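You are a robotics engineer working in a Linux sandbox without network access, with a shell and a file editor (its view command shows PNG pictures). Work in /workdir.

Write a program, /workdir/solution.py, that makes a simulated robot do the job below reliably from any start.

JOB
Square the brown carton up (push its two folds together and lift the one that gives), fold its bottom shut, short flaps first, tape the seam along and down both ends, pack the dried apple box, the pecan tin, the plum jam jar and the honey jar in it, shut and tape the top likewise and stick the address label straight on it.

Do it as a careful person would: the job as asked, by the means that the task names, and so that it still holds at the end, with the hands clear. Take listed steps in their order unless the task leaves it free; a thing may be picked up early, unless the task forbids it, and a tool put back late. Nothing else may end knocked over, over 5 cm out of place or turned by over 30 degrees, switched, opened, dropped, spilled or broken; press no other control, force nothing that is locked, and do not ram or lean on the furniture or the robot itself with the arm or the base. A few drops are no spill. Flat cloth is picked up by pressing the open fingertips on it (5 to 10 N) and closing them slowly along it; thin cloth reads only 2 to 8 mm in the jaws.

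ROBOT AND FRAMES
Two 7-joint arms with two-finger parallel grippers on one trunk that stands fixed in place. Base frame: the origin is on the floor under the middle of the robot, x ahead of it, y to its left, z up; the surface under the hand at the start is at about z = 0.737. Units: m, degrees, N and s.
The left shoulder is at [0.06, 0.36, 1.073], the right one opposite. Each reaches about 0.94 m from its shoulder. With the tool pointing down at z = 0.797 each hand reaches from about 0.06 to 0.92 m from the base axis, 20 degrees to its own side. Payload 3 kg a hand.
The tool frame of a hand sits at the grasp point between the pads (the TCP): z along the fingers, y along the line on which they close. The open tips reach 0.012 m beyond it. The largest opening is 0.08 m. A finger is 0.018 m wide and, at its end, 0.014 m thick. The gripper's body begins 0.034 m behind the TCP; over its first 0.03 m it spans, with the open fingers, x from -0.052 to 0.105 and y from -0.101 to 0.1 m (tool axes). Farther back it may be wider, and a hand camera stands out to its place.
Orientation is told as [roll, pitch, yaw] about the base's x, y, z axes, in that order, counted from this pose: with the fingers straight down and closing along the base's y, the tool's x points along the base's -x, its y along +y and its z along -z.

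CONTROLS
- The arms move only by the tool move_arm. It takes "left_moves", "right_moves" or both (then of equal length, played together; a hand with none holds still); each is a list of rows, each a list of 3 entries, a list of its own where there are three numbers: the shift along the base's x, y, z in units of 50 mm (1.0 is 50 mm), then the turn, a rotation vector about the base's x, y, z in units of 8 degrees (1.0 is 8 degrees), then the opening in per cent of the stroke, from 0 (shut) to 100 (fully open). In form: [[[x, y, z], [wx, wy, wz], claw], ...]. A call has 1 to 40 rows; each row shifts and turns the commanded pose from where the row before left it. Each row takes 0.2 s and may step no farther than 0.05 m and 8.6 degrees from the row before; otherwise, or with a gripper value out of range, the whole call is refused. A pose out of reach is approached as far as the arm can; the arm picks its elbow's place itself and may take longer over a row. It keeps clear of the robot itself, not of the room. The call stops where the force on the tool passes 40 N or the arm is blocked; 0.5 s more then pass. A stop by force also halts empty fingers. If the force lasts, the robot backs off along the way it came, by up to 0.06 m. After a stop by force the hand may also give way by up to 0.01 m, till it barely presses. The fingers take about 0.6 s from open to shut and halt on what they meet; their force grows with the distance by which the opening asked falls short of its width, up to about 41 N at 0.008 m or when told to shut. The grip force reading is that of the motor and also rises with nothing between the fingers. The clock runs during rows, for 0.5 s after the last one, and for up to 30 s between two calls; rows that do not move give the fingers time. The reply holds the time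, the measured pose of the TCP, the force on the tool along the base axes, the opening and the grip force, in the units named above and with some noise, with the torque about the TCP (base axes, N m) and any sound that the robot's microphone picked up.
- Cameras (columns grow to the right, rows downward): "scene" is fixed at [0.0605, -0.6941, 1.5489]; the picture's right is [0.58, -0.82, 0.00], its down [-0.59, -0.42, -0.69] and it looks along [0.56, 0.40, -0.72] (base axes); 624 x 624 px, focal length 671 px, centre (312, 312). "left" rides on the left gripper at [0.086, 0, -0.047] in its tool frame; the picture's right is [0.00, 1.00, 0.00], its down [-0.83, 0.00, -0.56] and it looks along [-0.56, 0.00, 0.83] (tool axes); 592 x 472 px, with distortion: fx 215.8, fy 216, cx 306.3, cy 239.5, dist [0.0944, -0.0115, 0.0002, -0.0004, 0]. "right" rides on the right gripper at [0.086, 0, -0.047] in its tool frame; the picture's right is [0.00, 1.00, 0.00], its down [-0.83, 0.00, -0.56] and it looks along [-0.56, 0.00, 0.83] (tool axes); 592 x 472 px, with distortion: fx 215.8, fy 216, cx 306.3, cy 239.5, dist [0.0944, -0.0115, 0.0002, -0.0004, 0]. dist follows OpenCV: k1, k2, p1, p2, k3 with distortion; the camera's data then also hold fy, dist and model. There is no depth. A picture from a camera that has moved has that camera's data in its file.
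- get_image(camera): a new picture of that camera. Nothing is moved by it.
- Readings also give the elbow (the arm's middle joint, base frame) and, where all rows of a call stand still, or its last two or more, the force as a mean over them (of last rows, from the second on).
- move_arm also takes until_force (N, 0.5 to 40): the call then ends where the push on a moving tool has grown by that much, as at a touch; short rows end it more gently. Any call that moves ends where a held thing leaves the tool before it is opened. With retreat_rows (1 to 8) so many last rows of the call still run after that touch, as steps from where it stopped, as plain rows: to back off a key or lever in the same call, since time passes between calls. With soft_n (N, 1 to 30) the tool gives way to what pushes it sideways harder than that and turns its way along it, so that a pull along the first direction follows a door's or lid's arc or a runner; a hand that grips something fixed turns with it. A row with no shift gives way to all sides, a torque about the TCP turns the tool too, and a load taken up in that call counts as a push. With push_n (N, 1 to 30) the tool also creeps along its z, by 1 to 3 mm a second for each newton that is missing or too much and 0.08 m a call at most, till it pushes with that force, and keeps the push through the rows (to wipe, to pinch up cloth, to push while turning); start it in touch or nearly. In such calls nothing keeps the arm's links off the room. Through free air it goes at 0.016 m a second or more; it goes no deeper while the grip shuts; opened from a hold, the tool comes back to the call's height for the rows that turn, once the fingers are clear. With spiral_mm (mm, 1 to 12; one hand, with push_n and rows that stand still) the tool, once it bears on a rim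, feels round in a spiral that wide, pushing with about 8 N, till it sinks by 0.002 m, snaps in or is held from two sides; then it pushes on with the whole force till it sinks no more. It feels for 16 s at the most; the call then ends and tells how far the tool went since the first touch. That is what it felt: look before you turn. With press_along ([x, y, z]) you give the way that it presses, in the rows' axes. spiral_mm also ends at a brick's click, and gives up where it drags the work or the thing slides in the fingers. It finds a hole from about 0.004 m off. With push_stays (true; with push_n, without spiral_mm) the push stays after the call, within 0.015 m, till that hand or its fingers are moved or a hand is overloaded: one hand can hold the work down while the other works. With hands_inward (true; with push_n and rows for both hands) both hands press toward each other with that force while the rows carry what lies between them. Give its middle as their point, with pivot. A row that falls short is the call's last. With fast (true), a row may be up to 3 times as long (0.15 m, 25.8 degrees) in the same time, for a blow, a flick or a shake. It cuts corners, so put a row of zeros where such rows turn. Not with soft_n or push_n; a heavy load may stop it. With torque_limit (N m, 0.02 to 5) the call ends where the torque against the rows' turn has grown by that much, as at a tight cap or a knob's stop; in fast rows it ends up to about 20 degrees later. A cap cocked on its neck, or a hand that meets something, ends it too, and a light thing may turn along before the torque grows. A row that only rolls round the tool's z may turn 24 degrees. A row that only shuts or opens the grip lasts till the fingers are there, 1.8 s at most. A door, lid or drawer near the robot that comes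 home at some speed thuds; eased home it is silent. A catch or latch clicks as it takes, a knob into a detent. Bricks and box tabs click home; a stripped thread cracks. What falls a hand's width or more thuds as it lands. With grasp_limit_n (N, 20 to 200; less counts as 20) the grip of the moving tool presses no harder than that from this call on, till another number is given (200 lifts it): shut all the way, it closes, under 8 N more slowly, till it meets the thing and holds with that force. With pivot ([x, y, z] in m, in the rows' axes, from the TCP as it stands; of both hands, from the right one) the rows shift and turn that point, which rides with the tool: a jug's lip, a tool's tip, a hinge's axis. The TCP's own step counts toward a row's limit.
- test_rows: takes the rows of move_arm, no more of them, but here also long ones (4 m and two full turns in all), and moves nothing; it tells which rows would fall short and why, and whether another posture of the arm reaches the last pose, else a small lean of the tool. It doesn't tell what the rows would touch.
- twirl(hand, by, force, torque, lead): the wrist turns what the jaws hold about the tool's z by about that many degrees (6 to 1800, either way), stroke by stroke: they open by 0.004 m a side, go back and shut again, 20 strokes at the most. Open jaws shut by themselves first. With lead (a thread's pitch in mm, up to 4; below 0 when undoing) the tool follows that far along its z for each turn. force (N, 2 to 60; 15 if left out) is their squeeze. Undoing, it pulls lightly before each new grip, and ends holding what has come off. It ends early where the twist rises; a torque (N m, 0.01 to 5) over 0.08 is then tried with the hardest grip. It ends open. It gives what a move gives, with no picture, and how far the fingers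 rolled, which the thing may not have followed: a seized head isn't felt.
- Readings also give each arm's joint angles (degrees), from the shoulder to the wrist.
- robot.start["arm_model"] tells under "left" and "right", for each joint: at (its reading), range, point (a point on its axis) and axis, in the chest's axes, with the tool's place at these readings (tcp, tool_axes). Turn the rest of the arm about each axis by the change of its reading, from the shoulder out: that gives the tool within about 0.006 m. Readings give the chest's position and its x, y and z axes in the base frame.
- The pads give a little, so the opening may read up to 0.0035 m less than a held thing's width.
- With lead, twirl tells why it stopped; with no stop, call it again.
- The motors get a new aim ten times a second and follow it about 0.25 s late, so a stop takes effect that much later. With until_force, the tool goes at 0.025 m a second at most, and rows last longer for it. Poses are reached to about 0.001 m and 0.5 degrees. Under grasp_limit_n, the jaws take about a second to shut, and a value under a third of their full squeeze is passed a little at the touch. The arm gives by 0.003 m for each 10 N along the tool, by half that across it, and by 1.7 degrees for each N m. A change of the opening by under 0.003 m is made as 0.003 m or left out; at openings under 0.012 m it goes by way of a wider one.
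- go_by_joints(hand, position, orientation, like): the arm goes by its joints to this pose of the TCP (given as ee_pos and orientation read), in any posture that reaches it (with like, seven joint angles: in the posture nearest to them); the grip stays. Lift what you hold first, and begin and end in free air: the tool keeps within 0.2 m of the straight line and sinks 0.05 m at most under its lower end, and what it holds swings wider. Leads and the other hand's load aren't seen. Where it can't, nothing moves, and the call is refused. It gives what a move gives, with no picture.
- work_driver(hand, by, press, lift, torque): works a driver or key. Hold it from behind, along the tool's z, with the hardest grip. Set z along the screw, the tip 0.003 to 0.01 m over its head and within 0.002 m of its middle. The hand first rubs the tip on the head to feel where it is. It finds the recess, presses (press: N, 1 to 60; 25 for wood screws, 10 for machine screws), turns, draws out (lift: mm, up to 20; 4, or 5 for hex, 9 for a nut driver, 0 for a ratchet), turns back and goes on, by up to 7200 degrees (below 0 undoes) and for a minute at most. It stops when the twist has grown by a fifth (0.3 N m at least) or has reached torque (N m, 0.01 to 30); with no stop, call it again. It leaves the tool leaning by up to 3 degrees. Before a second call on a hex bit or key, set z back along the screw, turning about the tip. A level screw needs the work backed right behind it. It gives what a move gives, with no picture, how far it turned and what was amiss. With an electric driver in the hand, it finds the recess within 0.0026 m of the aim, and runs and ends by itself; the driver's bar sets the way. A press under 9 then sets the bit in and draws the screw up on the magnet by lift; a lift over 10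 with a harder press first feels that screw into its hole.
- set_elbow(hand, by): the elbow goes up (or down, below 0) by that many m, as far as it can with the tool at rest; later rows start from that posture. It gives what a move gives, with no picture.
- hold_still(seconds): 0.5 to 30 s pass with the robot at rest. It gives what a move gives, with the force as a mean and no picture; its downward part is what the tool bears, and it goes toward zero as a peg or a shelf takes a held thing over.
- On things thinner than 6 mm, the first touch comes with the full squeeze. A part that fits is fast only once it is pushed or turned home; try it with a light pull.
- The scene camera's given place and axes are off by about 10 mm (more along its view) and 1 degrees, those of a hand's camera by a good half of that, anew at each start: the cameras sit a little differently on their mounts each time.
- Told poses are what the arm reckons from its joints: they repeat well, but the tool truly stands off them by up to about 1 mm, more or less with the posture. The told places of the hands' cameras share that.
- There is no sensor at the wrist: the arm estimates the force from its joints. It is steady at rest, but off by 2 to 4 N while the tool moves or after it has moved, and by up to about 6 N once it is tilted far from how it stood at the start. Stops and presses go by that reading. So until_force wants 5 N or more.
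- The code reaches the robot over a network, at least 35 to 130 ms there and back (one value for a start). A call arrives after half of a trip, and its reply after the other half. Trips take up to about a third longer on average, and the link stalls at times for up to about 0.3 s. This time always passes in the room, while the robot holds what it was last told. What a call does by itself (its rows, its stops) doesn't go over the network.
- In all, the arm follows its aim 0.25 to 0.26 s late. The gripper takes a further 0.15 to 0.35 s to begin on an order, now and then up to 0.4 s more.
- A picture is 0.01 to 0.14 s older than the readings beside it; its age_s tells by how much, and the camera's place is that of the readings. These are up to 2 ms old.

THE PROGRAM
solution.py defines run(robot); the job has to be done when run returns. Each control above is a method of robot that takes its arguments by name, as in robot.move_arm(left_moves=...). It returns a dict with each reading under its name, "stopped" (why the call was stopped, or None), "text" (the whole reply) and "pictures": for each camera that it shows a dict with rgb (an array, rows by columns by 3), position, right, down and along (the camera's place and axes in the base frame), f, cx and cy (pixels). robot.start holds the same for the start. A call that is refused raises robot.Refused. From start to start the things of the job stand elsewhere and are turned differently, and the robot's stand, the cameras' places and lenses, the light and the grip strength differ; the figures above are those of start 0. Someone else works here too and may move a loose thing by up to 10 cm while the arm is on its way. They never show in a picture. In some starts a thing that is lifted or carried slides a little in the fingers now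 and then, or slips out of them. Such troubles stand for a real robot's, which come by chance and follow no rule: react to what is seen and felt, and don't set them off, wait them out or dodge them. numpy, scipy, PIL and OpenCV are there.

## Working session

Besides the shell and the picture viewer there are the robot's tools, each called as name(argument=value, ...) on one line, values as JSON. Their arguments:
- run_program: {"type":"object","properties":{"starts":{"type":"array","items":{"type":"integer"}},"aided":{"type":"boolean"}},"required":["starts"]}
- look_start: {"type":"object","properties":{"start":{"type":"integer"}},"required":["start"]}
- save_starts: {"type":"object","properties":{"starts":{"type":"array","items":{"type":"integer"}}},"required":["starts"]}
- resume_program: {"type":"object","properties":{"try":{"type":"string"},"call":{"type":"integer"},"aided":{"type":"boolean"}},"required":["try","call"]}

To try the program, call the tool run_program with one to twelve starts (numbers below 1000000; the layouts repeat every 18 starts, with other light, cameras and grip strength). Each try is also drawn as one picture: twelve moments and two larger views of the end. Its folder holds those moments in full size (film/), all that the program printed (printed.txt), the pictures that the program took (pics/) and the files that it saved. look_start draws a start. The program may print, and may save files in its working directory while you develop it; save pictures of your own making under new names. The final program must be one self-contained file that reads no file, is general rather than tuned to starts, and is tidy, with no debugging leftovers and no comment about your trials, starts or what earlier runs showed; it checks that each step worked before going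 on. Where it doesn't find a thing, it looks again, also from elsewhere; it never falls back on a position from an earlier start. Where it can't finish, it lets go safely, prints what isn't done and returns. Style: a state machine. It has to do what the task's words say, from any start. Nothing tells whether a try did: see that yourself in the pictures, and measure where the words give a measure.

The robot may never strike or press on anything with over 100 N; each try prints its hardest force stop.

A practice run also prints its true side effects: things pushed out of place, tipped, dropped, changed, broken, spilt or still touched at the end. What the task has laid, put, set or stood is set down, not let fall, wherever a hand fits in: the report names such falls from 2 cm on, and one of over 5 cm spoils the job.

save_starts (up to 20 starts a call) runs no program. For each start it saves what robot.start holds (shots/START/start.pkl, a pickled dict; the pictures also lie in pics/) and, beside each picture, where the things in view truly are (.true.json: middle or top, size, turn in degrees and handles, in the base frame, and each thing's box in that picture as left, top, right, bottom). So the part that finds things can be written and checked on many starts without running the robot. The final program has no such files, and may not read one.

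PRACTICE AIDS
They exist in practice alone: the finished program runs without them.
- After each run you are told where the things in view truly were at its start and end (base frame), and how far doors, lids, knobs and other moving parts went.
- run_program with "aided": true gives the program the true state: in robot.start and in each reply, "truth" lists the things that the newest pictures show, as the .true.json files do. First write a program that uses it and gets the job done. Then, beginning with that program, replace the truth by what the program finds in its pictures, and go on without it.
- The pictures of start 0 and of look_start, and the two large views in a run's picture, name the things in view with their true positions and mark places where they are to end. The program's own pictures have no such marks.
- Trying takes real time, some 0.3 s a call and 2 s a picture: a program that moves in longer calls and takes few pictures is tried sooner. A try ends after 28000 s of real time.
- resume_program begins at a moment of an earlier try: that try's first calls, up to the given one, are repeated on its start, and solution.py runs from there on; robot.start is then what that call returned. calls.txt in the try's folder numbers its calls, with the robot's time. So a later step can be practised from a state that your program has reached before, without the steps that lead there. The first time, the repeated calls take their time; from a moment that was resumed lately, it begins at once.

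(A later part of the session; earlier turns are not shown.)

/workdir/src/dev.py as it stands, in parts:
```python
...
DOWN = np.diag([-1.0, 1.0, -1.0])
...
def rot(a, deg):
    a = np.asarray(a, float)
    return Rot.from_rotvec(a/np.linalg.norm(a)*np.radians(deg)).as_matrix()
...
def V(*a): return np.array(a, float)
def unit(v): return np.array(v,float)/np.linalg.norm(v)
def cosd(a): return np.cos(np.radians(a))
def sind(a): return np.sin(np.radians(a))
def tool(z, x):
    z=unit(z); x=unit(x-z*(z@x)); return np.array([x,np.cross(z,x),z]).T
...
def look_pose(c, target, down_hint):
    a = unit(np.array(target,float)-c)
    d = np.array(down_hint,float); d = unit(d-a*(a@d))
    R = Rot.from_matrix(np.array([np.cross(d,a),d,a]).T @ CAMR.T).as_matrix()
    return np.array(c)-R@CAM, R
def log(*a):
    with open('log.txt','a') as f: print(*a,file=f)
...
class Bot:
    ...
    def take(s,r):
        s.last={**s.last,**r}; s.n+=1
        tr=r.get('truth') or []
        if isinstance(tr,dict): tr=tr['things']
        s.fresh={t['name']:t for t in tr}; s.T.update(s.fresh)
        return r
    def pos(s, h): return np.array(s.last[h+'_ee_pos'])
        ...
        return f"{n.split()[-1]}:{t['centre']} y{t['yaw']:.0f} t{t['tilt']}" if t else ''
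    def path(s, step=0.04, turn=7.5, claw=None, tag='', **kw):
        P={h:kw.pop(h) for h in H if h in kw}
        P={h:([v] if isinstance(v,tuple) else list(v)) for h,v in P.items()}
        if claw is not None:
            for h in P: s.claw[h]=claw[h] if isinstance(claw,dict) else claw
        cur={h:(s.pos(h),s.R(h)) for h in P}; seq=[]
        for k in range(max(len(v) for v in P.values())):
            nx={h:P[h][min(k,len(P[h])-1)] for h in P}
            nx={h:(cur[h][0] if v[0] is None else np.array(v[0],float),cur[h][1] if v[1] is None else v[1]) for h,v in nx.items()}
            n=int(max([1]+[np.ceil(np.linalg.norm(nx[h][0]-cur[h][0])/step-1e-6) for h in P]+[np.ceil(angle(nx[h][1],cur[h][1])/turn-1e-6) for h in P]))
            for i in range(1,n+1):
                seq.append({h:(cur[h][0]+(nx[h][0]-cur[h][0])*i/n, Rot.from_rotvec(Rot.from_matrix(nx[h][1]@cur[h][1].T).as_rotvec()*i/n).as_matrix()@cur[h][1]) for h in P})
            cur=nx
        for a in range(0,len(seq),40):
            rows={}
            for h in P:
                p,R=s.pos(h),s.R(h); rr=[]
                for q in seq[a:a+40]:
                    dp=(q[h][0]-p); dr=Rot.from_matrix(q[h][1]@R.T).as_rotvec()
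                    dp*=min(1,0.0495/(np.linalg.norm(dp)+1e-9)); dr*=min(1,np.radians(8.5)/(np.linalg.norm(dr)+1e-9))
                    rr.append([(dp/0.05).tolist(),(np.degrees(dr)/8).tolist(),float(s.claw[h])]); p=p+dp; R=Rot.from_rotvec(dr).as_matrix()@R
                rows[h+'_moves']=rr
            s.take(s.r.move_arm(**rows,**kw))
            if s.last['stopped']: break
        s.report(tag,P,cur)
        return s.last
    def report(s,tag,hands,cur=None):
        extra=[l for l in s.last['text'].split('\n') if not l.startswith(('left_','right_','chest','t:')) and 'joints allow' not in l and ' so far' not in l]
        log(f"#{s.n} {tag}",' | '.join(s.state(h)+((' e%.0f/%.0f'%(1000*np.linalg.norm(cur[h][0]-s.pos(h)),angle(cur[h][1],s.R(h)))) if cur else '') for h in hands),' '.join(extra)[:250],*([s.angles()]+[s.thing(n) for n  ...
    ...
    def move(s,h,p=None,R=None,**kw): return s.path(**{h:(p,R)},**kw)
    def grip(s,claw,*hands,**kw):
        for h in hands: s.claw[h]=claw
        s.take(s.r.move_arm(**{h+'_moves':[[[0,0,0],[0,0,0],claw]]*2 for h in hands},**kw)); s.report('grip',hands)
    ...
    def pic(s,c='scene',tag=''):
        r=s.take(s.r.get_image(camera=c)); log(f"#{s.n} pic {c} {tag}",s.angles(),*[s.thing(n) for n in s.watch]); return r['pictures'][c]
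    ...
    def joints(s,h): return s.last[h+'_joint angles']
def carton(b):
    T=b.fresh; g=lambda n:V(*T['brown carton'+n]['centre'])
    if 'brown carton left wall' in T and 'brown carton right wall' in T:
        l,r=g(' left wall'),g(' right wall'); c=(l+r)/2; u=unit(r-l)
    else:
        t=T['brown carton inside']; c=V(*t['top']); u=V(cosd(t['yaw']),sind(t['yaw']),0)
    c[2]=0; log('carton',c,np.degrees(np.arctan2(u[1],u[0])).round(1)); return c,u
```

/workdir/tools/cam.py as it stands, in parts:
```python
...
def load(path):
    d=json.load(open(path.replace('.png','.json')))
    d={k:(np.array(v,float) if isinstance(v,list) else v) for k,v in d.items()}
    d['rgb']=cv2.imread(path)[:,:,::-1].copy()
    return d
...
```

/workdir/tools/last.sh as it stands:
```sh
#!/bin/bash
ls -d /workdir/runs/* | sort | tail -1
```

```bash
cd /workdir && for e in e23 e24 e25; do echo "=== $e"; cat exp/$e.py; done; cat tools/show.sh tools/cam.py
```

```text
=== e23
def run(robot):
    b=Bot(robot); z0=0.737
    def where():
        b.pic(); C,u=carton(b); u=u*np.sign(u[0]); C[2]=z0; return C,u,np.cross(Z,u)
    C,u,f=where(); b.verbose=True
    RL=rot(f,-20)@tool(-Z,-u); g=C+f*0.087+Z*0.172
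    b.path(left=[(g+Z*0.06,RL),(g,RL)],claw=40,step=0.03); b.grip(0,'left')
    Q=rot(u,-15); hp=C+f*0.085+Z*0.101; b.move('left',hp+Q@(g-hp),Q@RL)
    def at(s,r,a,lean):
        R=tool(-s*f*sind(lean)-Z*cosd(lean),s*f)
        P=C+Z*0.101+s*f*(0.085-r*sind(a))+Z*r*cosd(a); N=-(s*f*cosd(a)+Z*sind(a))
        return (P-R[:,2]*0.012+N*0.009*abs(N@R[:,0]),R)
    def go(r,aa,lean=5,**k): b.path(right=[at(-1,r,a,lean) for a in aa],step=0.02,**k)
    b.claw['right']=100
    go(0.15,(-30,),15); go(0.12,(7,),12); go(0.06,(14,),12)
    go(0.06,(0,-15),12); go(0.06,(-30,-45,-60,-75,-85)); b.still(6,*H); go(0.06,(-60,-40,-25)); go(0.16,(-25,))
    b.grip(40,'left'); b.move('left',b.pos('left')+Z*0.08)
    b.verbose=False; b.watch=['brown carton','dried apple box','pecan tin']
    b.path(left=(V(0.5,0.15,1.05),DOWN),right=(V(0.5,-0.4,1.08),DOWN)); b.pic('left'); b.pic()
    def get(h,n,hz,off,xh,lean=0):
      for k in range(3):
        t=b.T[n]; c=V(*t['centre']); c[2]=z0+hz; a=V(cosd(t['yaw']),sind(t['yaw']),0)
        if 'jar' in n: a=unit(xh)
        a=a*np.sign(a@xh); R=tool(-Z*cosd(lean)-a*sind(lean),a); p=c-a*off
        b.path(**{h:[(V(*b.pos(h)[:2],z0+0.25),None),(V(p[0],p[1],z0+0.25),R),(p+Z*0.05,R),(p+Z*0.02,R),(p,R)]},claw=90)
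        b.grip(0,h,grasp_limit_n=20 if 'apple' in n else 200); b.move(h,p+Z*0.07,R,step=0.02)
        if not b.last['stopped'] and b.last[h+'_grip_width']>0.047: return R
    R=get('left','pecan tin',0.022,0,Y)
    p=V(0.66,-0.06,z0+0.022)
    b.move('left',p+Z*0.07,R); b.move('left',p,R,step=0.015); b.grip(90,'left',grasp_limit_n=200); b.move('left',p+Z*0.2); b.move('left',V(0.5,0.3,1.08),DOWN)
    for n,s,hz,lean,x,lean2 in (('pecan tin',1,0.022,0,0.019,8),('dried apple box',-1,0.026,12,0.026,0)):
        C,u,f=where()
        get('right',n,hz,0.006,-X+Y)
        R0=tool(-Z,f); R=rot(f,lean)@R0; D=C-f*0.027
        p=D+u*s*x+Z*(0.008+hz+0.002); m=p-u*s*0.016
        b.path(right=[(V(*b.pos('right')[:2],z0+0.24),None),(V(m[0],m[1],z0+0.24)-f*0.01,R),(m+Z*0.07-f*0.01,R)])
        b.path(right=[(m+Z*0.05,R),(m+Z*0.015,R),(p+Z*0.008,R),(p,R)],step=0.015); log(b.joints('right')); b.grip(85,'right',grasp_limit_n=200)
        xb=x+0.012*sind(lean); R2=rot(f,lean2)@R0
        q=D+u*s*(xb-0.045)+Z*0.024-R2[:,2]*0.012
        b.move('right',p+Z*0.035-u*s*0.008,R,step=0.015); b.move('right',q+Z*0.028,R2,claw=0); b.grip(0,'right')
        b.path(right=[(q,R2),(D+u*s*0.008+Z*0.036,rot(f,lean/3)@R0)],step=0.008)
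        for c in (50,100): b.grip(c,'right')
        b.move('right',D+u*s*0.013+Z*0.036)
        b.move('right',D+Z*0.045,R0,claw=90); b.move('right',D+Z*0.25)
    for n,s,lean in (('honey jar',1,15),('plum jam jar',-1,5)):
        C,u,f=where(); b.watch=['brown carton','honey jar','plum jam jar']
        get('right',n,0.046,0,-X-s*Y,lean)
        R=tool(-Z*cosd(lean)+s*f*sind(lean),-s*f); p=C+s*f*(0.028+lean*0.0008)+Z*(0.005+0.046)
        b.path(right=[(V(*b.pos('right')[:2],z0+0.25),None),(V(p[0],p[1],z0+0.25),R),(p+Z*0.06,R)])
        b.move('right',p+Z*0.01,R,step=0.015); b.move('right',p,R,step=0.005); b.grip(85,'right',grasp_limit_n=200); b.move('right',p+Z*0.2)
    b.move('right',C-u*0.15+Z*0.27,DOWN,claw=40)
    C,u,f=where(); b.verbose=True; b.watch=['brown carton']
    def sh(s,a,r,lean):
        R=rot(f,-s*lean)@tool(-Z,-u); N=s*u*cosd(a)+Z*sind(a)
        P=C+s*u*(0.120-r*sind(a))+Z*(0.095+r*cosd(a))+N*0.004-f*0.026
        out=R[:,0]*np.sign(R[:,0]@u*s)
        if a<=lean: return (P+out*0.009+R[:,2]*0.000,R)
        return (P+out*0.008*np.clip(3*(N@out),-1,1)-R[:,2]*0.011,R)
    for s in (-1,1):
        p,R=sh(s,-10,0.085,45); b.path(right=[(p+Z*0.06,R),(p,R)],step=0.03)
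        for q in ((10,.085,45),(30,.085,45),(45,.085,45),(60,.07,30),(75,.06,10),(90,.05,0),(110,.04,0),(128,.04,0)): b.path(right=sh(s,*q),step=0.012,tag=str(q))
        b.still(4,'right')
        b.path(right=[sh(s,*q) for q in ((100,.04,0),(80,.04,0),(50,.06,0),(20,.14,0))],step=0.02)
        C,u,f=where()
    C[2]=z0+0.101
    def hold(h): return (C-f*0.025+Z*(h-0.002+0.012),tool(-Z,-f))
    def at(s,r,a,lean=55):
        n=-s*f; R=tool(n*sind(lean)-Z*cosd(lean),Z)
        P=C+s*f*(0.087-r*sind(a)+0.002*cosd(a))+Z*(r*cosd(a)+0.002*sind(a))
        N=s*f*cosd(a)+Z*sind(a)
        return (P-R[:,2]*0.012+N*0.009*abs(N@R[:,0]),R)
    p,R=at(1,0.08,-35,88)
    b.path(right=hold(0.13),left=(p+Z*0.1,R),claw=100); b.move('left',p,R); log(b.joints('left'))
    b.path(right=hold(0.04)); b.path(right=hold(-0.004),step=0.01); b.pic()
    for a in (0,15,30,42): b.path(left=at(1,0.068,a,88),step=0.01,tag=str(a))
    b.pic(); b.path(right=[(b.pos('right')+Z*0.03-f*0.01,None),(b.pos('right')+Z*0.12-f*0.15,None)])
    b.path(left=[at(1,0.062,60,75),at(1,0.055,80,60),at(1,0.052,90,55)],step=0.012)
    b.path(left=[(None,None)]*5,push_n=20,push_stays=True,press_along=[0,0,-1])
    p,R=at(-1,0.1,-75,75)
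    b.move('right',p+Z*0.15,DOWN); b.path(right=[(p+Z*0.12,R),(p,R),at(-1,0.075,-65,75)]); b.pic(); log(b.joints('right'))
    for aa in ((-45,-30),(-15,0),(15,30),(45,60),(75,90)): b.path(right=[at(-1,min(0.072,0.09-a*0.00045),a,min(75,110-a*0.6)) for a in aa],step=0.015,tag=str(aa))
    def go(r,aa,**k): b.path(right=[at(-1,r,a) for a in aa],left=[at(1,r,a) for a in aa],step=0.015,**k)
    go(0.05,(94,)); b.still(10,*H)
    go(0.05,(80,60,40)); go(0.08,(0,)); go(0.15,(-30,))
    b.path(left=(V(0.5,0.05,1.05),DOWN),right=(V(0.5,-0.55,1.05),DOWN)); b.pic()
=== e24
def run(robot):
    b=Bot(robot); z0=0.737; b.watch=['brown carton','dried apple box','pecan tin','honey jar','plum jam jar']
    def home(h,p,like=[0,-4,0,128,0,55,0]):
        b.take(robot.go_by_joints(hand=h,position=list(p),orientation=[0,0,0],like=like)); log(b.joints(h))
    def where():
        b.pic(); C,u=carton(b); u=u*np.sign(u[0]); C[2]=z0+0.103; return C,u,np.cross(Z,u)
    home('right',(0.5,-0.4,1.08)); home('left',(0.5,0.1,1.08)); b.pic('left'); b.pic(); b.watch=['brown carton']
    log([ (n,t['centre'],t['pivot']) for n,t in b.T.items() if 'top flap' in n])
    b.move('right',*look_pose(V(0.72,-0.36,0.98),V(0.88,-0.36,0.84),-Z)); b.pic('right'); home('right',(0.5,-0.5,1.08))
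    b.verbose=True
    t=b.T['red tape gun']; c=V(*t['centre']); gx=V(cosd(t['yaw']),sind(t['yaw']),0); gy=np.cross(Z,gx)
    Rg=tool(-Z,-gx); pg=c-0.052*gx-0.0175*gy
    b.path(right=[(pg+Z*0.2,Rg),(pg+Z*0.02,Rg),(pg,Rg)],claw=60)
    b.grip(0,'right',grasp_limit_n=200); b.move('right',pg+Z*0.03,step=0.01); b.move('right',pg+Z*0.25,step=0.02)
    C,u,f=where()
    r=V(-0.1935,-0.033,0)
    def gun(x,z,e):
        R=tool(f,-u*cosd(e)+Z*sind(e)); return (C+u*x+Z*z-R@r,R)
    b.path(right=gun(0.16,0.1,100),step=0.03,turn=6); b.pic('right')
    RL=rot(Z,-45)@rot(f,-45)@tool(-Z,u)
    RL=tool(unit(u-f)*sind(50)-Z*cosd(50),Z)
    b.path(left=[(V(0.5,-0.05,1.05),rpy2R([0,0,-100])),(V(0.5,-0.1,1.05),rpy2R([0,0,-200])),(C-u*0.05+Z*0.1,RL)],claw=100,turn=8.4); log(b.joints('left')); b.move('left',C-u*0.05+Z*0.016,RL,step=0.01)
    b.path(left=[(None,None)]*8,push_n=25,push_stays=True,press_along=[0,0,-1]); b.pic('left')
    b.path(right=gun(0.15,-0.055,105),step=0.02)
    b.path(right=[gun(0.138,-0.055,105),gun(0.126,-0.055,105)],step=0.005)
    b.path(right=[gun(0.126,0,105)]+[gun(0.124+0.006*cosd(a),0.009*sind(a),105) for a in (20,45,70,90)],step=0.008)
    b.path(right=gun(0.02,0.009,100),step=0.012); b.pic('left')
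    b.move('left',b.pos('left')+Z*0.04)
    RL=tool(-f*sind(55)-Z*cosd(55),Z)
    b.move('left',C+f*0.07+Z*0.05,RL);  log(b.joints('left')); b.move('left',C+f*0.07+Z*0.012,RL,step=0.01)
    b.path(left=[(None,None)]*8,push_n=20,push_stays=True,press_along=[0,0,-1])
    b.path(right=[gun(x,0.009,e) for x,e in zip(np.linspace(0.02,-0.12,12),np.linspace(100,30,12))],step=0.025)
    b.path(right=[gun(-0.124-0.009*sind(a),0.009*cosd(a),30) for a in (20,45,70,90)]+[gun(-0.133,-0.055,30)],step=0.008); log(b.joints('right'))
    for e in (40,45,50,55):
        b.path(right=[gun(-0.134,-0.055,e-2),gun(-0.134,-0.055,e)],tag=str(e))
        if 'snap' in b.last['text']: break
    b.path(right=[gun(-0.16,-0.055,e),gun(-0.18,0.07,e)],step=0.015)
    b.move('left',b.pos('left')+Z*0.15)
    b.path(right=[(pg+Z*0.28,Rg),(pg+Z*0.02,Rg)]); b.move('right',pg,Rg,step=0.005); b.grip(60,'right'); b.move('right',pg+Z*0.25)
    home('right',(0.5,-0.4,1.08)); home('left',(0.5,0.1,1.08)); b.watch=['address label']; b.pic()
    t=b.T['address label']; c=V(*t['centre']); a=V(-sind(t['yaw']),cosd(t['yaw']),0); n=np.cross(Z,a)
    R=tool(a*sind(50)-Z*cosd(50),n); g=c-a*0.057
    b.move('left',g-R[:,2]*0.06,R,claw=40); b.pic('left'); b.pic()
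=== e25
def run(robot):
    b=Bot(robot); z0=0.737; b.watch=['address label']; b.verbose=True; b.angles=lambda:''
    b.pic(); C,u=carton(b); u=u*np.sign(u[0]); C[2]=z0+0.105; f=np.cross(Z,u)
    b.move('right',C+u*0.2+Z*0.16,tool(-Z,unit(u-f))); b.pic('right')
    b.move('right',C-u*0.17+Z*0.08,DOWN); b.pic('right'); b.move('right',V(0.4,-0.55,1.1))
    t=b.T['address label']; c=V(*t['centre']); a=V(-sind(t['yaw']),cosd(t['yaw']),0); n=np.cross(Z,a)
    R=tool(a*sind(52)-Z*cosd(52),n); g=c-a*0.050
    b.move('left',g-a*0.04,R,claw=50); b.move('left',g,R,step=0.01); b.pic('left')
    b.grip(0,'left',grasp_limit_n=20); b.still(0.5,'left'); b.pic('left')
    b.move('left',g-a*0.01+Z*0.02,R,step=0.005); b.pic('left')
    b.move('left',g-a*0.03+Z*0.05,R,step=0.01)
    b.move('left',g-a*0.08+Z*0.11,R,step=0.01); b.pic('left'); b.pic()
    R=tool(u*sind(70)-Z*cosd(70),f); g=C+f*0.044-u*0.05
    b.move('left',g+Z*0.13,R,step=0.02); b.pic('left'); b.pic()
#!/bin/bash
sed 's/[bflr]bf=\(89\|90\) //g; s/[lr]w=\(89\|90\) //g; s/ e[01]\/[01] / /g; s/; the commanded pose is now the measured one//; s/, /,/g; s/\[0\./[./g; s/,0\./,./g; s/-0\./-./g; s/ t90//' ${1:-$(/workdir/tools/last.sh)}/log.txt | cut -c1-220
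import json, numpy as np, cv2
def load(path):
    d=json.load(open(path.replace('.png','.json')))
    d={k:(np.array(v,float) if isinstance(v,list) else v) for k,v in d.items()}
    d['rgb']=cv2.imread(path)[:,:,::-1].copy()
    return d
def project(p,X):
    X=np.asarray(X,float)-p['position']
    z=X@p['along']; x=X@p['right']/z; y=X@p['down']/z
    if 'dist' in p:
        k1,k2,p1,p2,k3=p['dist']; r2=x*x+y*y; g=1+k1*r2+k2*r2*r2+k3*r2**3
        bad=(r2>5)|(z<0)
        x,y=x*g+2*p1*x*y+p2*(r2+2*x*x), y*g+p1*(r2+2*y*y)+2*p2*x*y
        x=np.where(bad,99,x)
    return np.stack([p['cx']+p['f']*x,p['cy']+p.get('fy',p['f'])*y],-1)
def rectify(p,o,ex,ey,xr,yr,res,grid=0.01):
    xs=np.arange(xr[0],xr[1],res); ys=np.arange(yr[1],yr[0],-res)
    X=np.array(o)+xs[None,:,None]*np.array(ex)+ys[:,None,None]*np.array(ey)
    uv=project(p,X).astype(np.float32)
    im=cv2.remap(p['rgb'],uv[...,0],uv[...,1],cv2.INTER_CUBIC)
    if grid:
        ov=im.copy()
        for g in np.arange(np.ceil(xr[0]/grid),xr[1]/grid):
            c=int(round((g*grid-xr[0])/res)); cv2.line(ov,(c,0),(c,len(ys)),(255,255,255),1)
            if g%2==0: cv2.putText(im,str(int(round(g*grid*1000))),(c-10,12),0,0.4,(255,0,255),1);cv2.putText(ov,str(int(round(g*grid*1000))),(c-10,12),0,0.4,(255,0,255),1)
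        for g in np.arange(np.ceil(yr[0]/grid),yr[1]/grid):
            c=int(round((yr[1]-g*grid)/res)); cv2.line(ov,(0,c),(len(xs),c),(255,255,255),1)
            if g%2==0: cv2.putText(im,str(int(round(g*grid*1000))),(0,c+4),0,0.4,(255,0,255),1);cv2.putText(ov,str(int(round(g*grid*1000))),(0,c+4),0,0.4,(255,0,255),1)
        im=cv2.addWeighted(im,0.7,ov,0.3,0)
    return im
def save(path,im): cv2.imwrite(path,im[:,:,::-1] if im.ndim==3 else im)
```

View /workdir/view/lay.png

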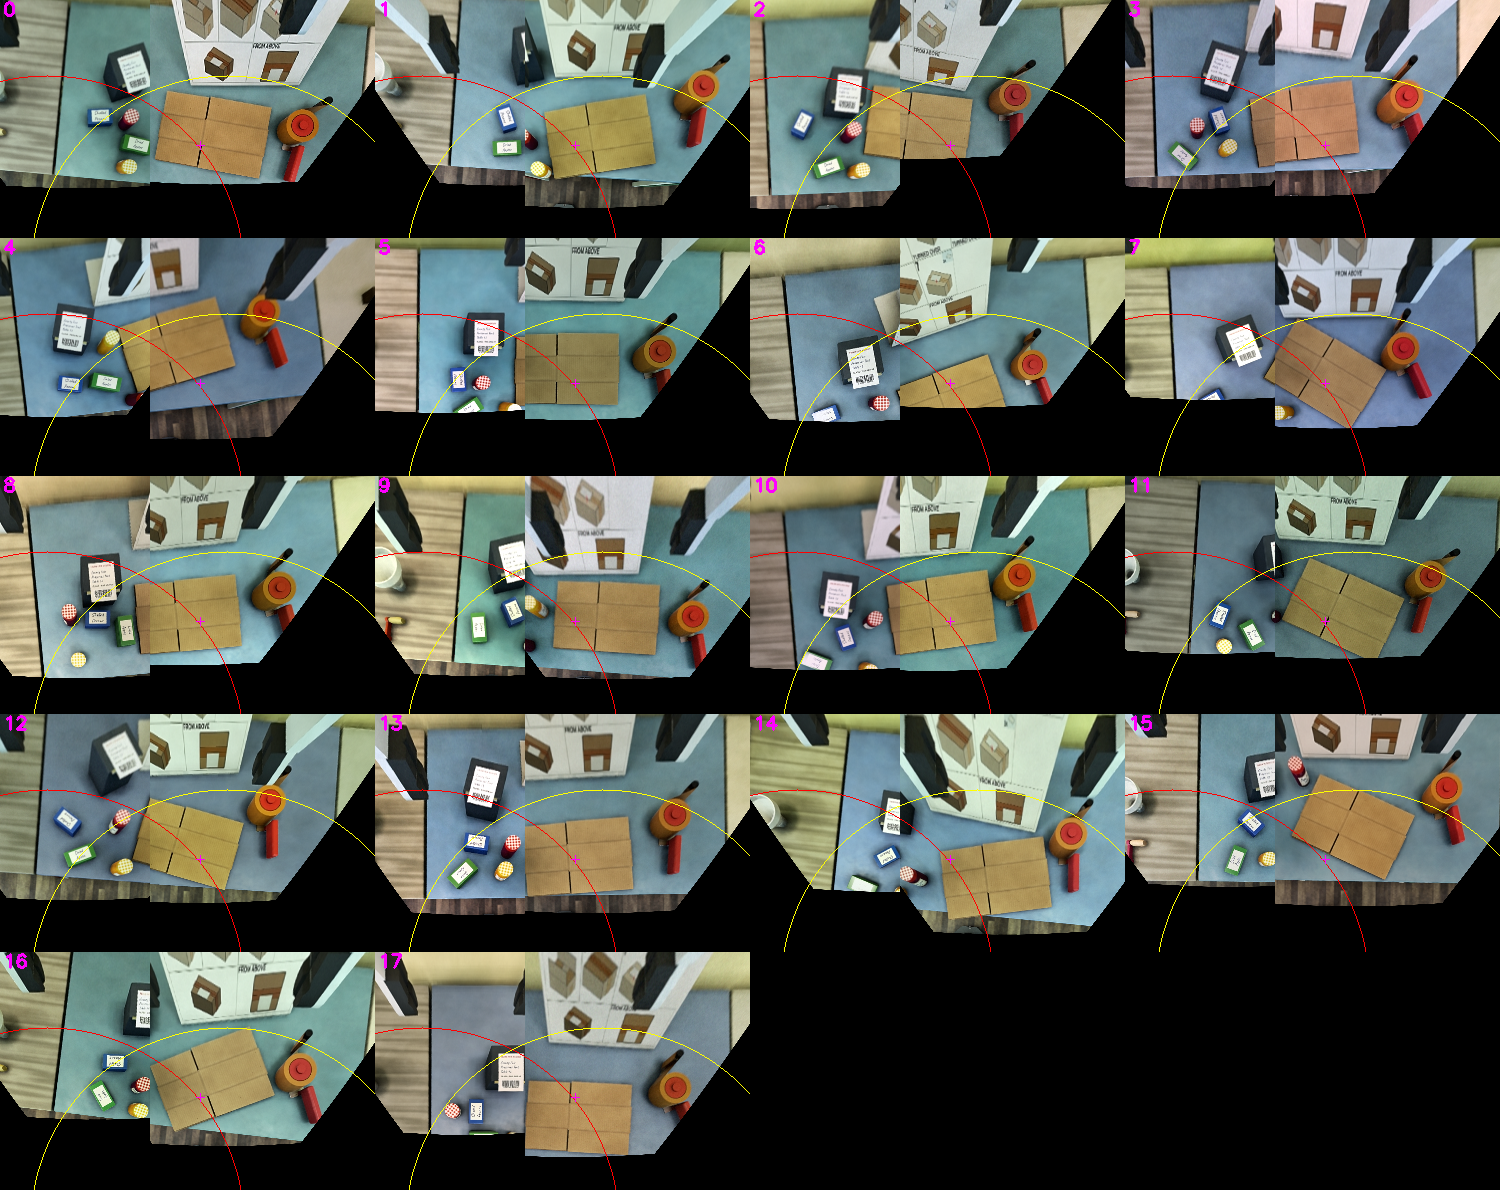

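View /workdir/start0/pics/000_scene.png

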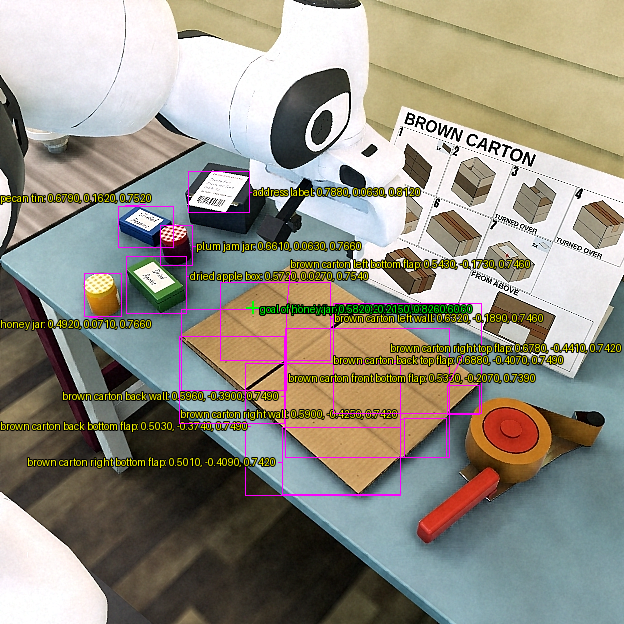

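```bash
cd /workdir && ls shots/0 shots/0/pics runs runs/038* | head -90; python3 -c "
import json
d=json.load(open('shots/0/pics/000_scene.true.json'))
for t in (d['things'] if isinstance(d,dict) else d): print(t)
" 2>&1 | cut -c1-330 | head -50
```

```text
runs:
002_start0
003_start0
004_start0
005_start0
006_start0
007_start0
008_start0
009_start0
010_start0
011_start0
012_start0
013_start0
014_start0
015_start0
016_start0
017_start0
018_start0
019_start0
020_start0
021_start0
022_start0
023_start0
024_start0
025_start0
026_start0
027_start0
028_start0
029_start0
030_start0
031_start0
032_start0
033_start0
034_start0
034_start12
035_start0
035_start13
036_start0
037_start0
038_start0

runs/038_start0:
calls.txt
film
film.png
log.txt
pics
printed.txt
solution.py

shots/0:
pics
start.pkl

shots/0/pics:
000_left.json
000_left.png
000_left.true.json
000_right.json
000_right.png
000_right.true.json
000_scene.json
000_scene.png
000_scene.true.json
{'name': 'brown carton', 'centre': [0.626, -0.223, 0.739], 'size': [0.24, 0.101, 0.004], 'yaw': -100.0, 'tilt': 0, 'foot_top_z': [0.737, 0.741]}
{'name': 'dried apple box', 'centre': [0.572, 0.027, 0.754], 'size': [0.105, 0.052, 0.034], 'yaw': -103.0, 'tilt': 0, 'foot_top_z': [0.737, 0.771], 'box': [126, 256, 186, 313]}
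{'name': 'brown carton inside', 'top': [0.582, -0.215, 0.826], 'size': [0.228, 0.158], 'yaw': -100.0}
{'name': 'pecan tin', 'centre': [0.679, 0.162, 0.752], 'size': [0.09, 0.054, 0.03], 'yaw': -87.0, 'tilt': 0, 'foot_top_z': [0.737, 0.767], 'box': [118, 206, 173, 247]}
{'name': 'plum jam jar', 'centre': [0.661, 0.063, 0.766], 'size': [0.051, 0.051, 0.057], 'yaw': 106.0, 'tilt': 0, 'foot_top_z': [0.737, 0.794], 'box': [160, 225, 192, 265]}
{'name': 'honey jar', 'centre': [0.492, 0.071, 0.766], 'size': [0.051, 0.051, 0.057], 'yaw': 81.0, 'tilt': 0, 'foot_top_z': [0.737, 0.794], 'box': [84, 273, 121, 316]}
{'name': 'address label', 'centre': [0.788, 0.063, 0.812], 'size': [0.076, 0.114, 0.0], 'yaw': -72.0, 'tilt': 0, 'foot_top_z': [0.812, 0.813], 'box': [188, 171, 249, 212]}
{'name': 'brown carton back wall', 'centre': [0.596, -0.39, 0.749], 'moves': 'turns', 'axis': [-0.98, 0.18, 0.0], 'pivot': [0.575, -0.509, 0.747], 'now': 178.0, 'shut_open': [90.0, 0.0], 'box': [285, 328, 449, 457]}
{'name': 'brown carton back bottom flap', 'centre': [0.503, -0.374, 0.749], 'handles': [[0.462, -0.406, 0.749]], 'moves': 'turns', 'axis': [-0.18, -0.98, 0.0], 'pivot': [0.546, -0.382, 0.749], 'now': 0.0, 'shut_open': [90.0, 0.0], 'box': [245, 363, 400, 495]}
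{'name': 'brown carton right wall', 'centre': [0.59, -0.425, 0.742], 'moves': 'turns', 'axis': [-0.98, 0.18, 0.0], 'pivot': [0.605, -0.341, 0.741], 'now': 2.0, 'shut_open': [90.0, 0.0], 'box': [404, 418, 446, 457]}
{'name': 'brown carton right bottom flap', 'centre': [0.501, -0.409, 0.742], 'handles': [[0.472, -0.376, 0.741]], 'moves': 'turns', 'axis': [0.18, 0.98, -0.03], 'pivot': [0.544, -0.417, 0.742], 'now': -0.0, 'shut_open': [90.0, 0.0], 'box': [282, 427, 400, 494]}
{'name': 'brown carton back top flap', 'centre': [0.688, -0.407, 0.749], 'handles': [[0.722, -0.413, 0.749]], 'moves': 'turns', 'axis': [0.18, 0.98, 0.0], 'pivot': [0.646, -0.399, 0.749], 'now': 0.0, 'shut_open': [90.0, 0.0], 'box': [333, 303, 481, 413]}
{'name': 'brown carton front bottom flap', 'centre': [0.533, -0.207, 0.739], 'handles': [[0.506, -0.162, 0.739]], 'moves': 'turns', 'axis': [0.18, 0.98, 0.0], 'pivot': [0.576, -0.214, 0.739], 'now': 0.0, 'shut_open': [90.0, 0.0], 'box': [179, 336, 284, 423]}
{'name': 'brown carton left wall', 'centre': [0.632, -0.189, 0.746], 'moves': 'turns', 'axis': [-0.98, 0.18, 0.0], 'pivot': [0.617, -0.272, 0.747], 'now': 2.0, 'shut_open': [90.0, 0.0], 'box': [220, 282, 330, 360]}
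{'name': 'brown carton right top flap', 'centre': [0.678, -0.441, 0.742], 'handles': [[0.712, -0.447, 0.742]], 'moves': 'turns', 'axis': [-0.18, -0.98, 0.03], 'pivot': [0.636, -0.433, 0.742], 'now': -0.0, 'shut_open': [90.0, 0.0], 'box': [447, 385, 479, 414]}
{'name': 'brown carton left bottom flap', 'centre': [0.543, -0.173, 0.746], 'handles': [[0.504, -0.194, 0.747]], 'moves': 'turns', 'axis': [-0.18, -0.98, 0.03], 'pivot': [0.586, -0.18, 0.746], 'now': 0.0, 'shut_open': [90.0, 0.0], 'box': [181, 309, 286, 390]}
```

```bash
cd /workdir && python3 - <<'E'
s=open('src/dev.py').read()
s=s.replace("def path(s, step=0.04, turn=7.5, claw=None, tag='', **kw):","aim={}\n    def path(s, step=0.04, turn=7.5, claw=None, tag='', rel=False, **kw):")
s=s.replace("cur={h:(s.pos(h),s.R(h)) for h in P}; seq=[]","cur={h:(s.aim[h] if rel else (s.pos(h),s.R(h))) for h in P}; seq=[]; org=dict(cur)")
s=s.replace("p,R=s.pos(h),s.R(h); rr=[]","p,R=org[h] if a==0 else seq[a-1][h]; rr=[]")
s=s.replace("        s.report(tag,P,cur)\n","        s.aim.update(cur); s.report(tag,P,cur)\n")
open('src/dev.py','w').write(s)
E
cat > exp/e26.py <<'E'
def run(robot):
    b=Bot(robot); z0=0.737; b.moments=True
    def home(h,p,like=[0,-4,0,128,0,55,0]):
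        b.take(robot.go_by_joints(hand=h,position=list(p),orientation=[0,0,0],like=like))
    def where():
        b.pic(); C,u=carton(b); u=u*np.sign(u[0]); C[2]=z0+0.105; return C,u,np.cross(Z,u)
    def inhand():
        t=b.fresh.get('red tape gun')
        if t: log('  gun in hand',(1000*b.R('right').T@(V(*t['centre'])-b.pos('right'))).round(1),t['yaw'],t['tilt'])
    home('right',(0.5,-0.4,1.08)); home('left',(0.5,0.1,1.08)); b.pic(); b.pic('right')
    t=b.T['red tape gun']; c=V(*t['centre']); gx=V(cosd(t['yaw']),sind(t['yaw']),0); gy=np.cross(Z,gx)
    Rg=tool(-Z,-gx); pg=c-0.052*gx-0.0175*gy
    b.path(right=[(pg+Z*0.2,Rg),(pg+Z*0.02,Rg),(pg,Rg)],claw=60)
    b.grip(0,'right',grasp_limit_n=200); b.pic('right'); inhand(); b.move('right',pg+Z*0.03,step=0.01); b.move('right',pg+Z*0.25,step=0.02); inhand()
    C,u,f=where(); inhand()
    r=V(-0.1935,-0.033,0)
    def gun(x,z,e):
        R=tool(f,-u*cosd(e)+Z*sind(e)); return (C+u*x+Z*z-R@r,R)
    b.path(right=gun(0.16,0.1,100),step=0.03,turn=6); inhand(); b.pic('right')
    RL=rot(Z,-35)@rot(f,-15)@tool(-Z,-u)
    b.path(left=[(C-u*0.05+Z*0.1,RL)],claw=100); b.move('left',C-u*0.05+Z*0.016,RL,step=0.01)
    b.path(left=[(None,None)]*8,push_n=25,push_stays=True,press_along=[0,0,-1]); b.pic('left'); log(b.joints('left'))
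    b.verbose=True
    b.path(right=gun(0.155,-0.055,105),step=0.02); inhand()
    b.path(right=gun(0.142,-0.055,105),step=0.005,tag='free'); b.pic('left')
    b.path(right=[(None,None)]*10,push_n=8,press_along=list(-u),tag='wall'); inhand()
    def roller(): q=b.pos('right')+b.R('right')@r-C; log('  roller',(1000*V(q@u,q@f,q[2])).round(1))
    roller(); b.aim['right']=gun(0.136,-0.055,105)
    k=dict(rel=True,push_n=7,press_along=list(unit(-u-Z)))
    b.path(right=[gun(0.136,0,105)],step=0.008,tag='up',**k); roller()
    b.path(right=[gun(0.124+0.012*cosd(a),0.010*sind(a),105) for a in (20,45,70,90)],step=0.008,**k); roller()
    k=dict(rel=True,push_n=12,press_along=[0,0,-1])
    b.path(right=gun(0.02,0.010,100),step=0.012,**k); roller(); inhand(); b.pic('left')
    RL=tool(-f*sind(55)-Z*cosd(55),Z)
    b.move('left',b.pos('left')+Z*0.03); b.move('left',b.pos('left')+Z*0.03+f*0.15)
    b.move('left',C+f*0.07+Z*0.05,RL);  log(b.joints('left')); b.move('left',C+f*0.07+Z*0.014,RL,step=0.01)
    b.path(left=[(None,None)]*8,push_n=20,push_stays=True,press_along=[0,0,-1])
    b.path(right=[gun(x,0.010,e) for x,e in zip(np.linspace(0.02,-0.10,12),np.linspace(100,30,12))],step=0.025,**k); roller(); inhand()
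    q=(b.pos('right')+b.R('right')@r-C)@u; b.aim['right']=gun(q,0.010,30)
    k=dict(rel=True,push_n=7,press_along=list(unit(u-Z)))
    b.path(right=[gun(-0.124-0.008*sind(a),0.010*cosd(a),30) for a in (0,20,45)],step=0.005,**k); roller()
    b.path(right=[gun(-0.124-0.008*sind(a),0.010*cosd(a),30) for a in (70,90)]+[gun(-0.132,-0.01,30)],step=0.005,**k); roller()
    k=dict(rel=True,push_n=8,press_along=list(u))
    b.path(right=[gun(-0.132,-0.06,30)],step=0.008,**k); roller(); log(b.joints('right'))
    for e in (40,45,50,55):
        b.path(right=[gun(-0.132,-0.06,e-2),gun(-0.132,-0.06,e)],tag=str(e),**k); roller()
        if 'snap' in b.last['text']: break
    b.path(right=[gun(-0.165,-0.055,e),gun(-0.18,0.07,e)],step=0.015); inhand()
    b.move('left',b.pos('left')+Z*0.15); b.verbose=False; b.moments=False
    b.path(right=[(pg+Z*0.28,Rg),(pg+Z*0.02,Rg)]); inhand(); b.pic('right'); b.move('right',pg,Rg,step=0.005); b.grip(60,'right'); b.move('right',pg+Z*0.25)
    home('right',(0.5,-0.4,1.08)); home('left',(0.5,0.1,1.08))
    b.move('right',*look_pose(C+u*0.24-f*0.1+Z*0.18,C+u*0.12,u-f)); b.pic('right')
    b.move('right',C-u*0.17+Z*0.12,DOWN); b.pic('right'); b.move('right',V(0.4,-0.55,1.1)); b.pic()
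E
cat src/dev.py exp/e26.py > solution.py
```

```text
(no output)
```

resume_program(try="036_start0", call=357, aided=true)

```text
start 0: the program crashed; ended at 779 s after 10 calls; force stops 0; side effects: pp gun is still touched; picture: runs/039_start0/film.png
truly, at the start (base frame, m): brown carton middle [0.626, -0.223, 0.739], turned -100.0 degrees; dried apple box middle [0.572, 0.027, 0.754], turned -103.0 degrees; brown carton inside top [0.582, -0.215, 0.826], turned -100.0 degrees; pecan tin middle [0.679, 0.162, 0.752], turned -87.0 degrees; plum jam jar middle [0.661, 0.063, 0.766], turned 106.0 degrees; honey jar middle [0.492, 0.071, 0.766], turned 81.0 degrees; address label middle [0.788, 0.063, 0.812], turned -72.0 degrees; brown carton back wall middle [0.596, -0.39, 0.749], turned to 178.0 degrees (shut 90.0, open 0.0); brown carton back bottom flap middle [0.503, -0.374, 0.749], turned to 0.0 degrees (shut 90.0, open 0.0); brown carton right wall middle [0.59, -0.425, 0.742], turned to 2.0 degrees (shut 90.0, open 0.0); brown carton right bottom flap middle [0.501, -0.409, 0.742], turned to -0.0 degrees (shut 90.0, open 0.0); brown carton back top flap middle [0.688, -0.407, 0.749], turned to 0.0 degrees (shut 90.0, open 0.0); brown carton front bottom flap middle [0.533, -0.207, 0.739], turned to 0.0 degrees (shut 90.0, open 0.0); brown carton left wall middle [0.632, -0.189, 0.746], turned to 2.0 degrees (shut 90.0, open 0.0); brown carton right top flap middle [0.678, -0.441, 0.742], turned to -0.0 degrees (shut 90.0, open 0.0); brown carton left bottom flap middle [0.543, -0.173, 0.746], turned to 0.0 degrees (shut 90.0, open 0.0)
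truly, at the end (base frame, m): brown carton middle [0.602, -0.385, 0.79], turned -175.0 degrees; honey jar middle [0.592, -0.26, 0.769], turned 131.0 degrees; address label middle [0.788, 0.063, 0.812], turned -72.0 degrees; red tape gun middle [0.58, -0.608, 1.016], turned -16.0 degrees; brown carton front top flap middle [0.599, -0.351, 0.866], turned to 53.0 degrees (shut 90.0, open 0.0); brown carton right top flap middle [0.516, -0.306, 0.838], turned to 87.5 degrees (shut 90.0, open 0.0); brown carton right wall middle [0.473, -0.309, 0.79], turned to 89.9 degrees (shut 90.0, open 0.0); brown carton left top flap middle [0.673, -0.291, 0.838], turned to 87.5 degrees (shut 90.0, open 0.0); brown carton back top flap middle [0.589, -0.246, 0.866], turned to 53.1 degrees (shut 90.0, open 0.0); brown carton back wall middle [0.586, -0.212, 0.79], turned to 90.1 degrees (shut 90.0, open 0.0); label feeder middle [0.812, 0.071, 0.775], turned -72.0 degrees; brown carton left bottom flap middle [0.673, -0.291, 0.743], turned to 89.8 degrees (shut 90.0, open 0.0)
truly, parts that move: brown carton back wall turns from 90 (shut) to 0 (open) degrees: 178 at the start, 90.1 to 178 on the way, 90.1 at the end; brown carton back bottom flap turns from 90 (shut) to 0 (open) degrees: 0 at the start, 0 to 90 on the way, 90 at the end; brown carton right wall turns from 90 (shut) to 0 (open) degrees: 2 at the start, 2 to 89.9 on the way, 89.9 at the end; brown carton right bottom flap turns from 90 (shut) to 0 (open) degrees: -0 at the start, -0 to -0 on the way, -0 at the end; brown carton back top flap turns from 90 (shut) to 0 (open) degrees: 0 at the start, 0 to 53.1 on the way, 53.1 at the end; brown carton front bottom flap turns from 90 (shut) to 0 (open) degrees: 0 at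 the start, 0 to 0 on the way, 0 at the end; brown carton left wall turns from 90 (shut) to 0 (open) degrees: 2 at the start, 2 to 2 on the way, 2 at the end; brown carton right top flap turns from 90 (shut) to 0 (open) degrees: -0 at the start, -0 to 87.5 on the way, 87.5 at the end
Traceback (most recent call last):
  File "solution.py", line 114, in run
    C,u,f=where(); inhand()
          ~~~~~^^
  File "solution.py", line 105, in where
    b.pic(); C,u=carton(b); u=u*np.sign(u[0]); C[2]=z0+0.105; return C,u,np.cross(Z,u)
                 ~~~~~~^^^
  File "solution.py", line 98, in carton
    t=T['brown carton inside']; c=V(*t['top']); u=V(cosd(t['yaw']),sind(t['yaw']),0)
      ~^^^^^^^^^^^^^^^^^^^^^^^
KeyError: 'brown carton inside'
```

```bash
cd /workdir; tools/show.sh
```

```text
#3 pic scene  btf=53 ftf=53 ltf=87 rtf=87 carton:[.602,-.385,.79] y-175
#4 pic right  btf=53 ftf=53 ltf=87 rtf=87 carton:[.602,-.385,.79] y-175
#5  R 526,-610,767 o0,0,-16 F-.5,-.2,-.5 w47.9 M-.10,-.07,-.05 
#6 grip R 526,-610,766 o0,0,-16 F-2.0,-.5,1.5 w22.1 M0.12,.06,-.08 
#7 pic right  btf=53 ftf=53 ltf=87 rtf=87 carton:[.602,-.385,.79] y-175
  gun in hand [-52.1  17.    0.3] -16.0 0
#8  R 526,-609,796 o-0,1,-16 F0.4,-2.0,-6.5 w22.1 M0.14,.30,-.08 
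#9  R 526,-609,1017 o0,0,-16 F0.0,-1.1,-3.9 w22.1 M0.07,.28,-.09 
  gun in hand [-51.2  16.4  -.2] -16.0 0
#10 pic scene  btf=53 ftf=53 ltf=87 rtf=87 carton:[.602,-.385,.79] y-175
```

```bash
cd /workdir && python3 - <<'E'
s=open('exp/e26.py').read()
s=s.replace("b.pic(); C,u=carton(b); u=u*np.sign(u[0]); C[2]=z0+0.105; return C,u,np.cross(Z,u)","b.pic(); t=b.T['brown carton']; u=V(cosd(t['yaw']),sind(t['yaw']),0); u=u*np.sign(u[0]); f=np.cross(Z,u); C=V(*t['centre'])+f*0.087; C[2]=z0+0.105; return C,u,f")
open('exp/e26.py','w').write(s)
E
cat src/dev.py exp/e26.py > solution.py
```

```text
(no output)
```

resume_program(try="036_start0", call=357, aided=true)

```text
start 0: the program ran to its end; ended at 857 s after 52 calls; force stops 1, the hardest at 43 N; side effects: pp carton on the floor; pp jam on the floor; pp apples on the floor; picture: runs/040_start0/film.png
truly, at the start (base frame, m): brown carton middle [0.626, -0.223, 0.739], turned -100.0 degrees; dried apple box middle [0.572, 0.027, 0.754], turned -103.0 degrees; brown carton inside top [0.582, -0.215, 0.826], turned -100.0 degrees; pecan tin middle [0.679, 0.162, 0.752], turned -87.0 degrees; plum jam jar middle [0.661, 0.063, 0.766], turned 106.0 degrees; honey jar middle [0.492, 0.071, 0.766], turned 81.0 degrees; address label middle [0.788, 0.063, 0.812], turned -72.0 degrees; brown carton back wall middle [0.596, -0.39, 0.749], turned to 178.0 degrees (shut 90.0, open 0.0); brown carton back bottom flap middle [0.503, -0.374, 0.749], turned to 0.0 degrees (shut 90.0, open 0.0); brown carton right wall middle [0.59, -0.425, 0.742], turned to 2.0 degrees (shut 90.0, open 0.0); brown carton right bottom flap middle [0.501, -0.409, 0.742], turned to -0.0 degrees (shut 90.0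, open 0.0); brown carton back top flap middle [0.688, -0.407, 0.749], turned to 0.0 degrees (shut 90.0, open 0.0); brown carton front bottom flap middle [0.533, -0.207, 0.739], turned to 0.0 degrees (shut 90.0, open 0.0); brown carton left wall middle [0.632, -0.189, 0.746], turned to 2.0 degrees (shut 90.0, open 0.0); brown carton right top flap middle [0.678, -0.441, 0.742], turned to -0.0 degrees (shut 90.0, open 0.0); brown carton left bottom flap middle [0.543, -0.173, 0.746], turned to 0.0 degrees (shut 90.0, open 0.0)
truly, at the end (base frame, m): brown carton middle [0.23, -0.303, 0.121], turned 70.0 degrees; address label middle [0.788, 0.063, 0.812], turned -72.0 degrees; red tape gun middle [0.599, -0.614, 0.766], turned -16.0 degrees; label feeder middle [0.812, 0.071, 0.775], turned -72.0 degrees
truly, parts that move: brown carton back wall turns from 90 (shut) to 0 (open) degrees: 178 at the start, 90 to 178 on the way, 90 at the end; brown carton back bottom flap turns from 90 (shut) to 0 (open) degrees: 0 at the start, 0 to 90 on the way, 90 at the end; brown carton right wall turns from 90 (shut) to 0 (open) degrees: 2 at the start, 2 to 90 on the way, 90 at the end; brown carton right bottom flap turns from 90 (shut) to 0 (open) degrees: -0 at the start, -0 to -0 on the way, -0 at the end; brown carton back top flap turns from 90 (shut) to 0 (open) degrees: 0 at the start, 0 to 90.3 on the way, 90.1 at the end; brown carton front bottom flap turns from 90 (shut) to 0 (open) degrees: 0 at the start, 0 to 0 on the way, 0 at the end; brown carton left wall turns from 90 (shut) to 0 (open) degrees: 2 at the start, 2 to 90 on the way, 90 at the end; brown carton right top flap turns from 90 (shut) to 0 (open) degrees: -0 at the start, -0 to 90 on the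 way, 89.8 at the end
```

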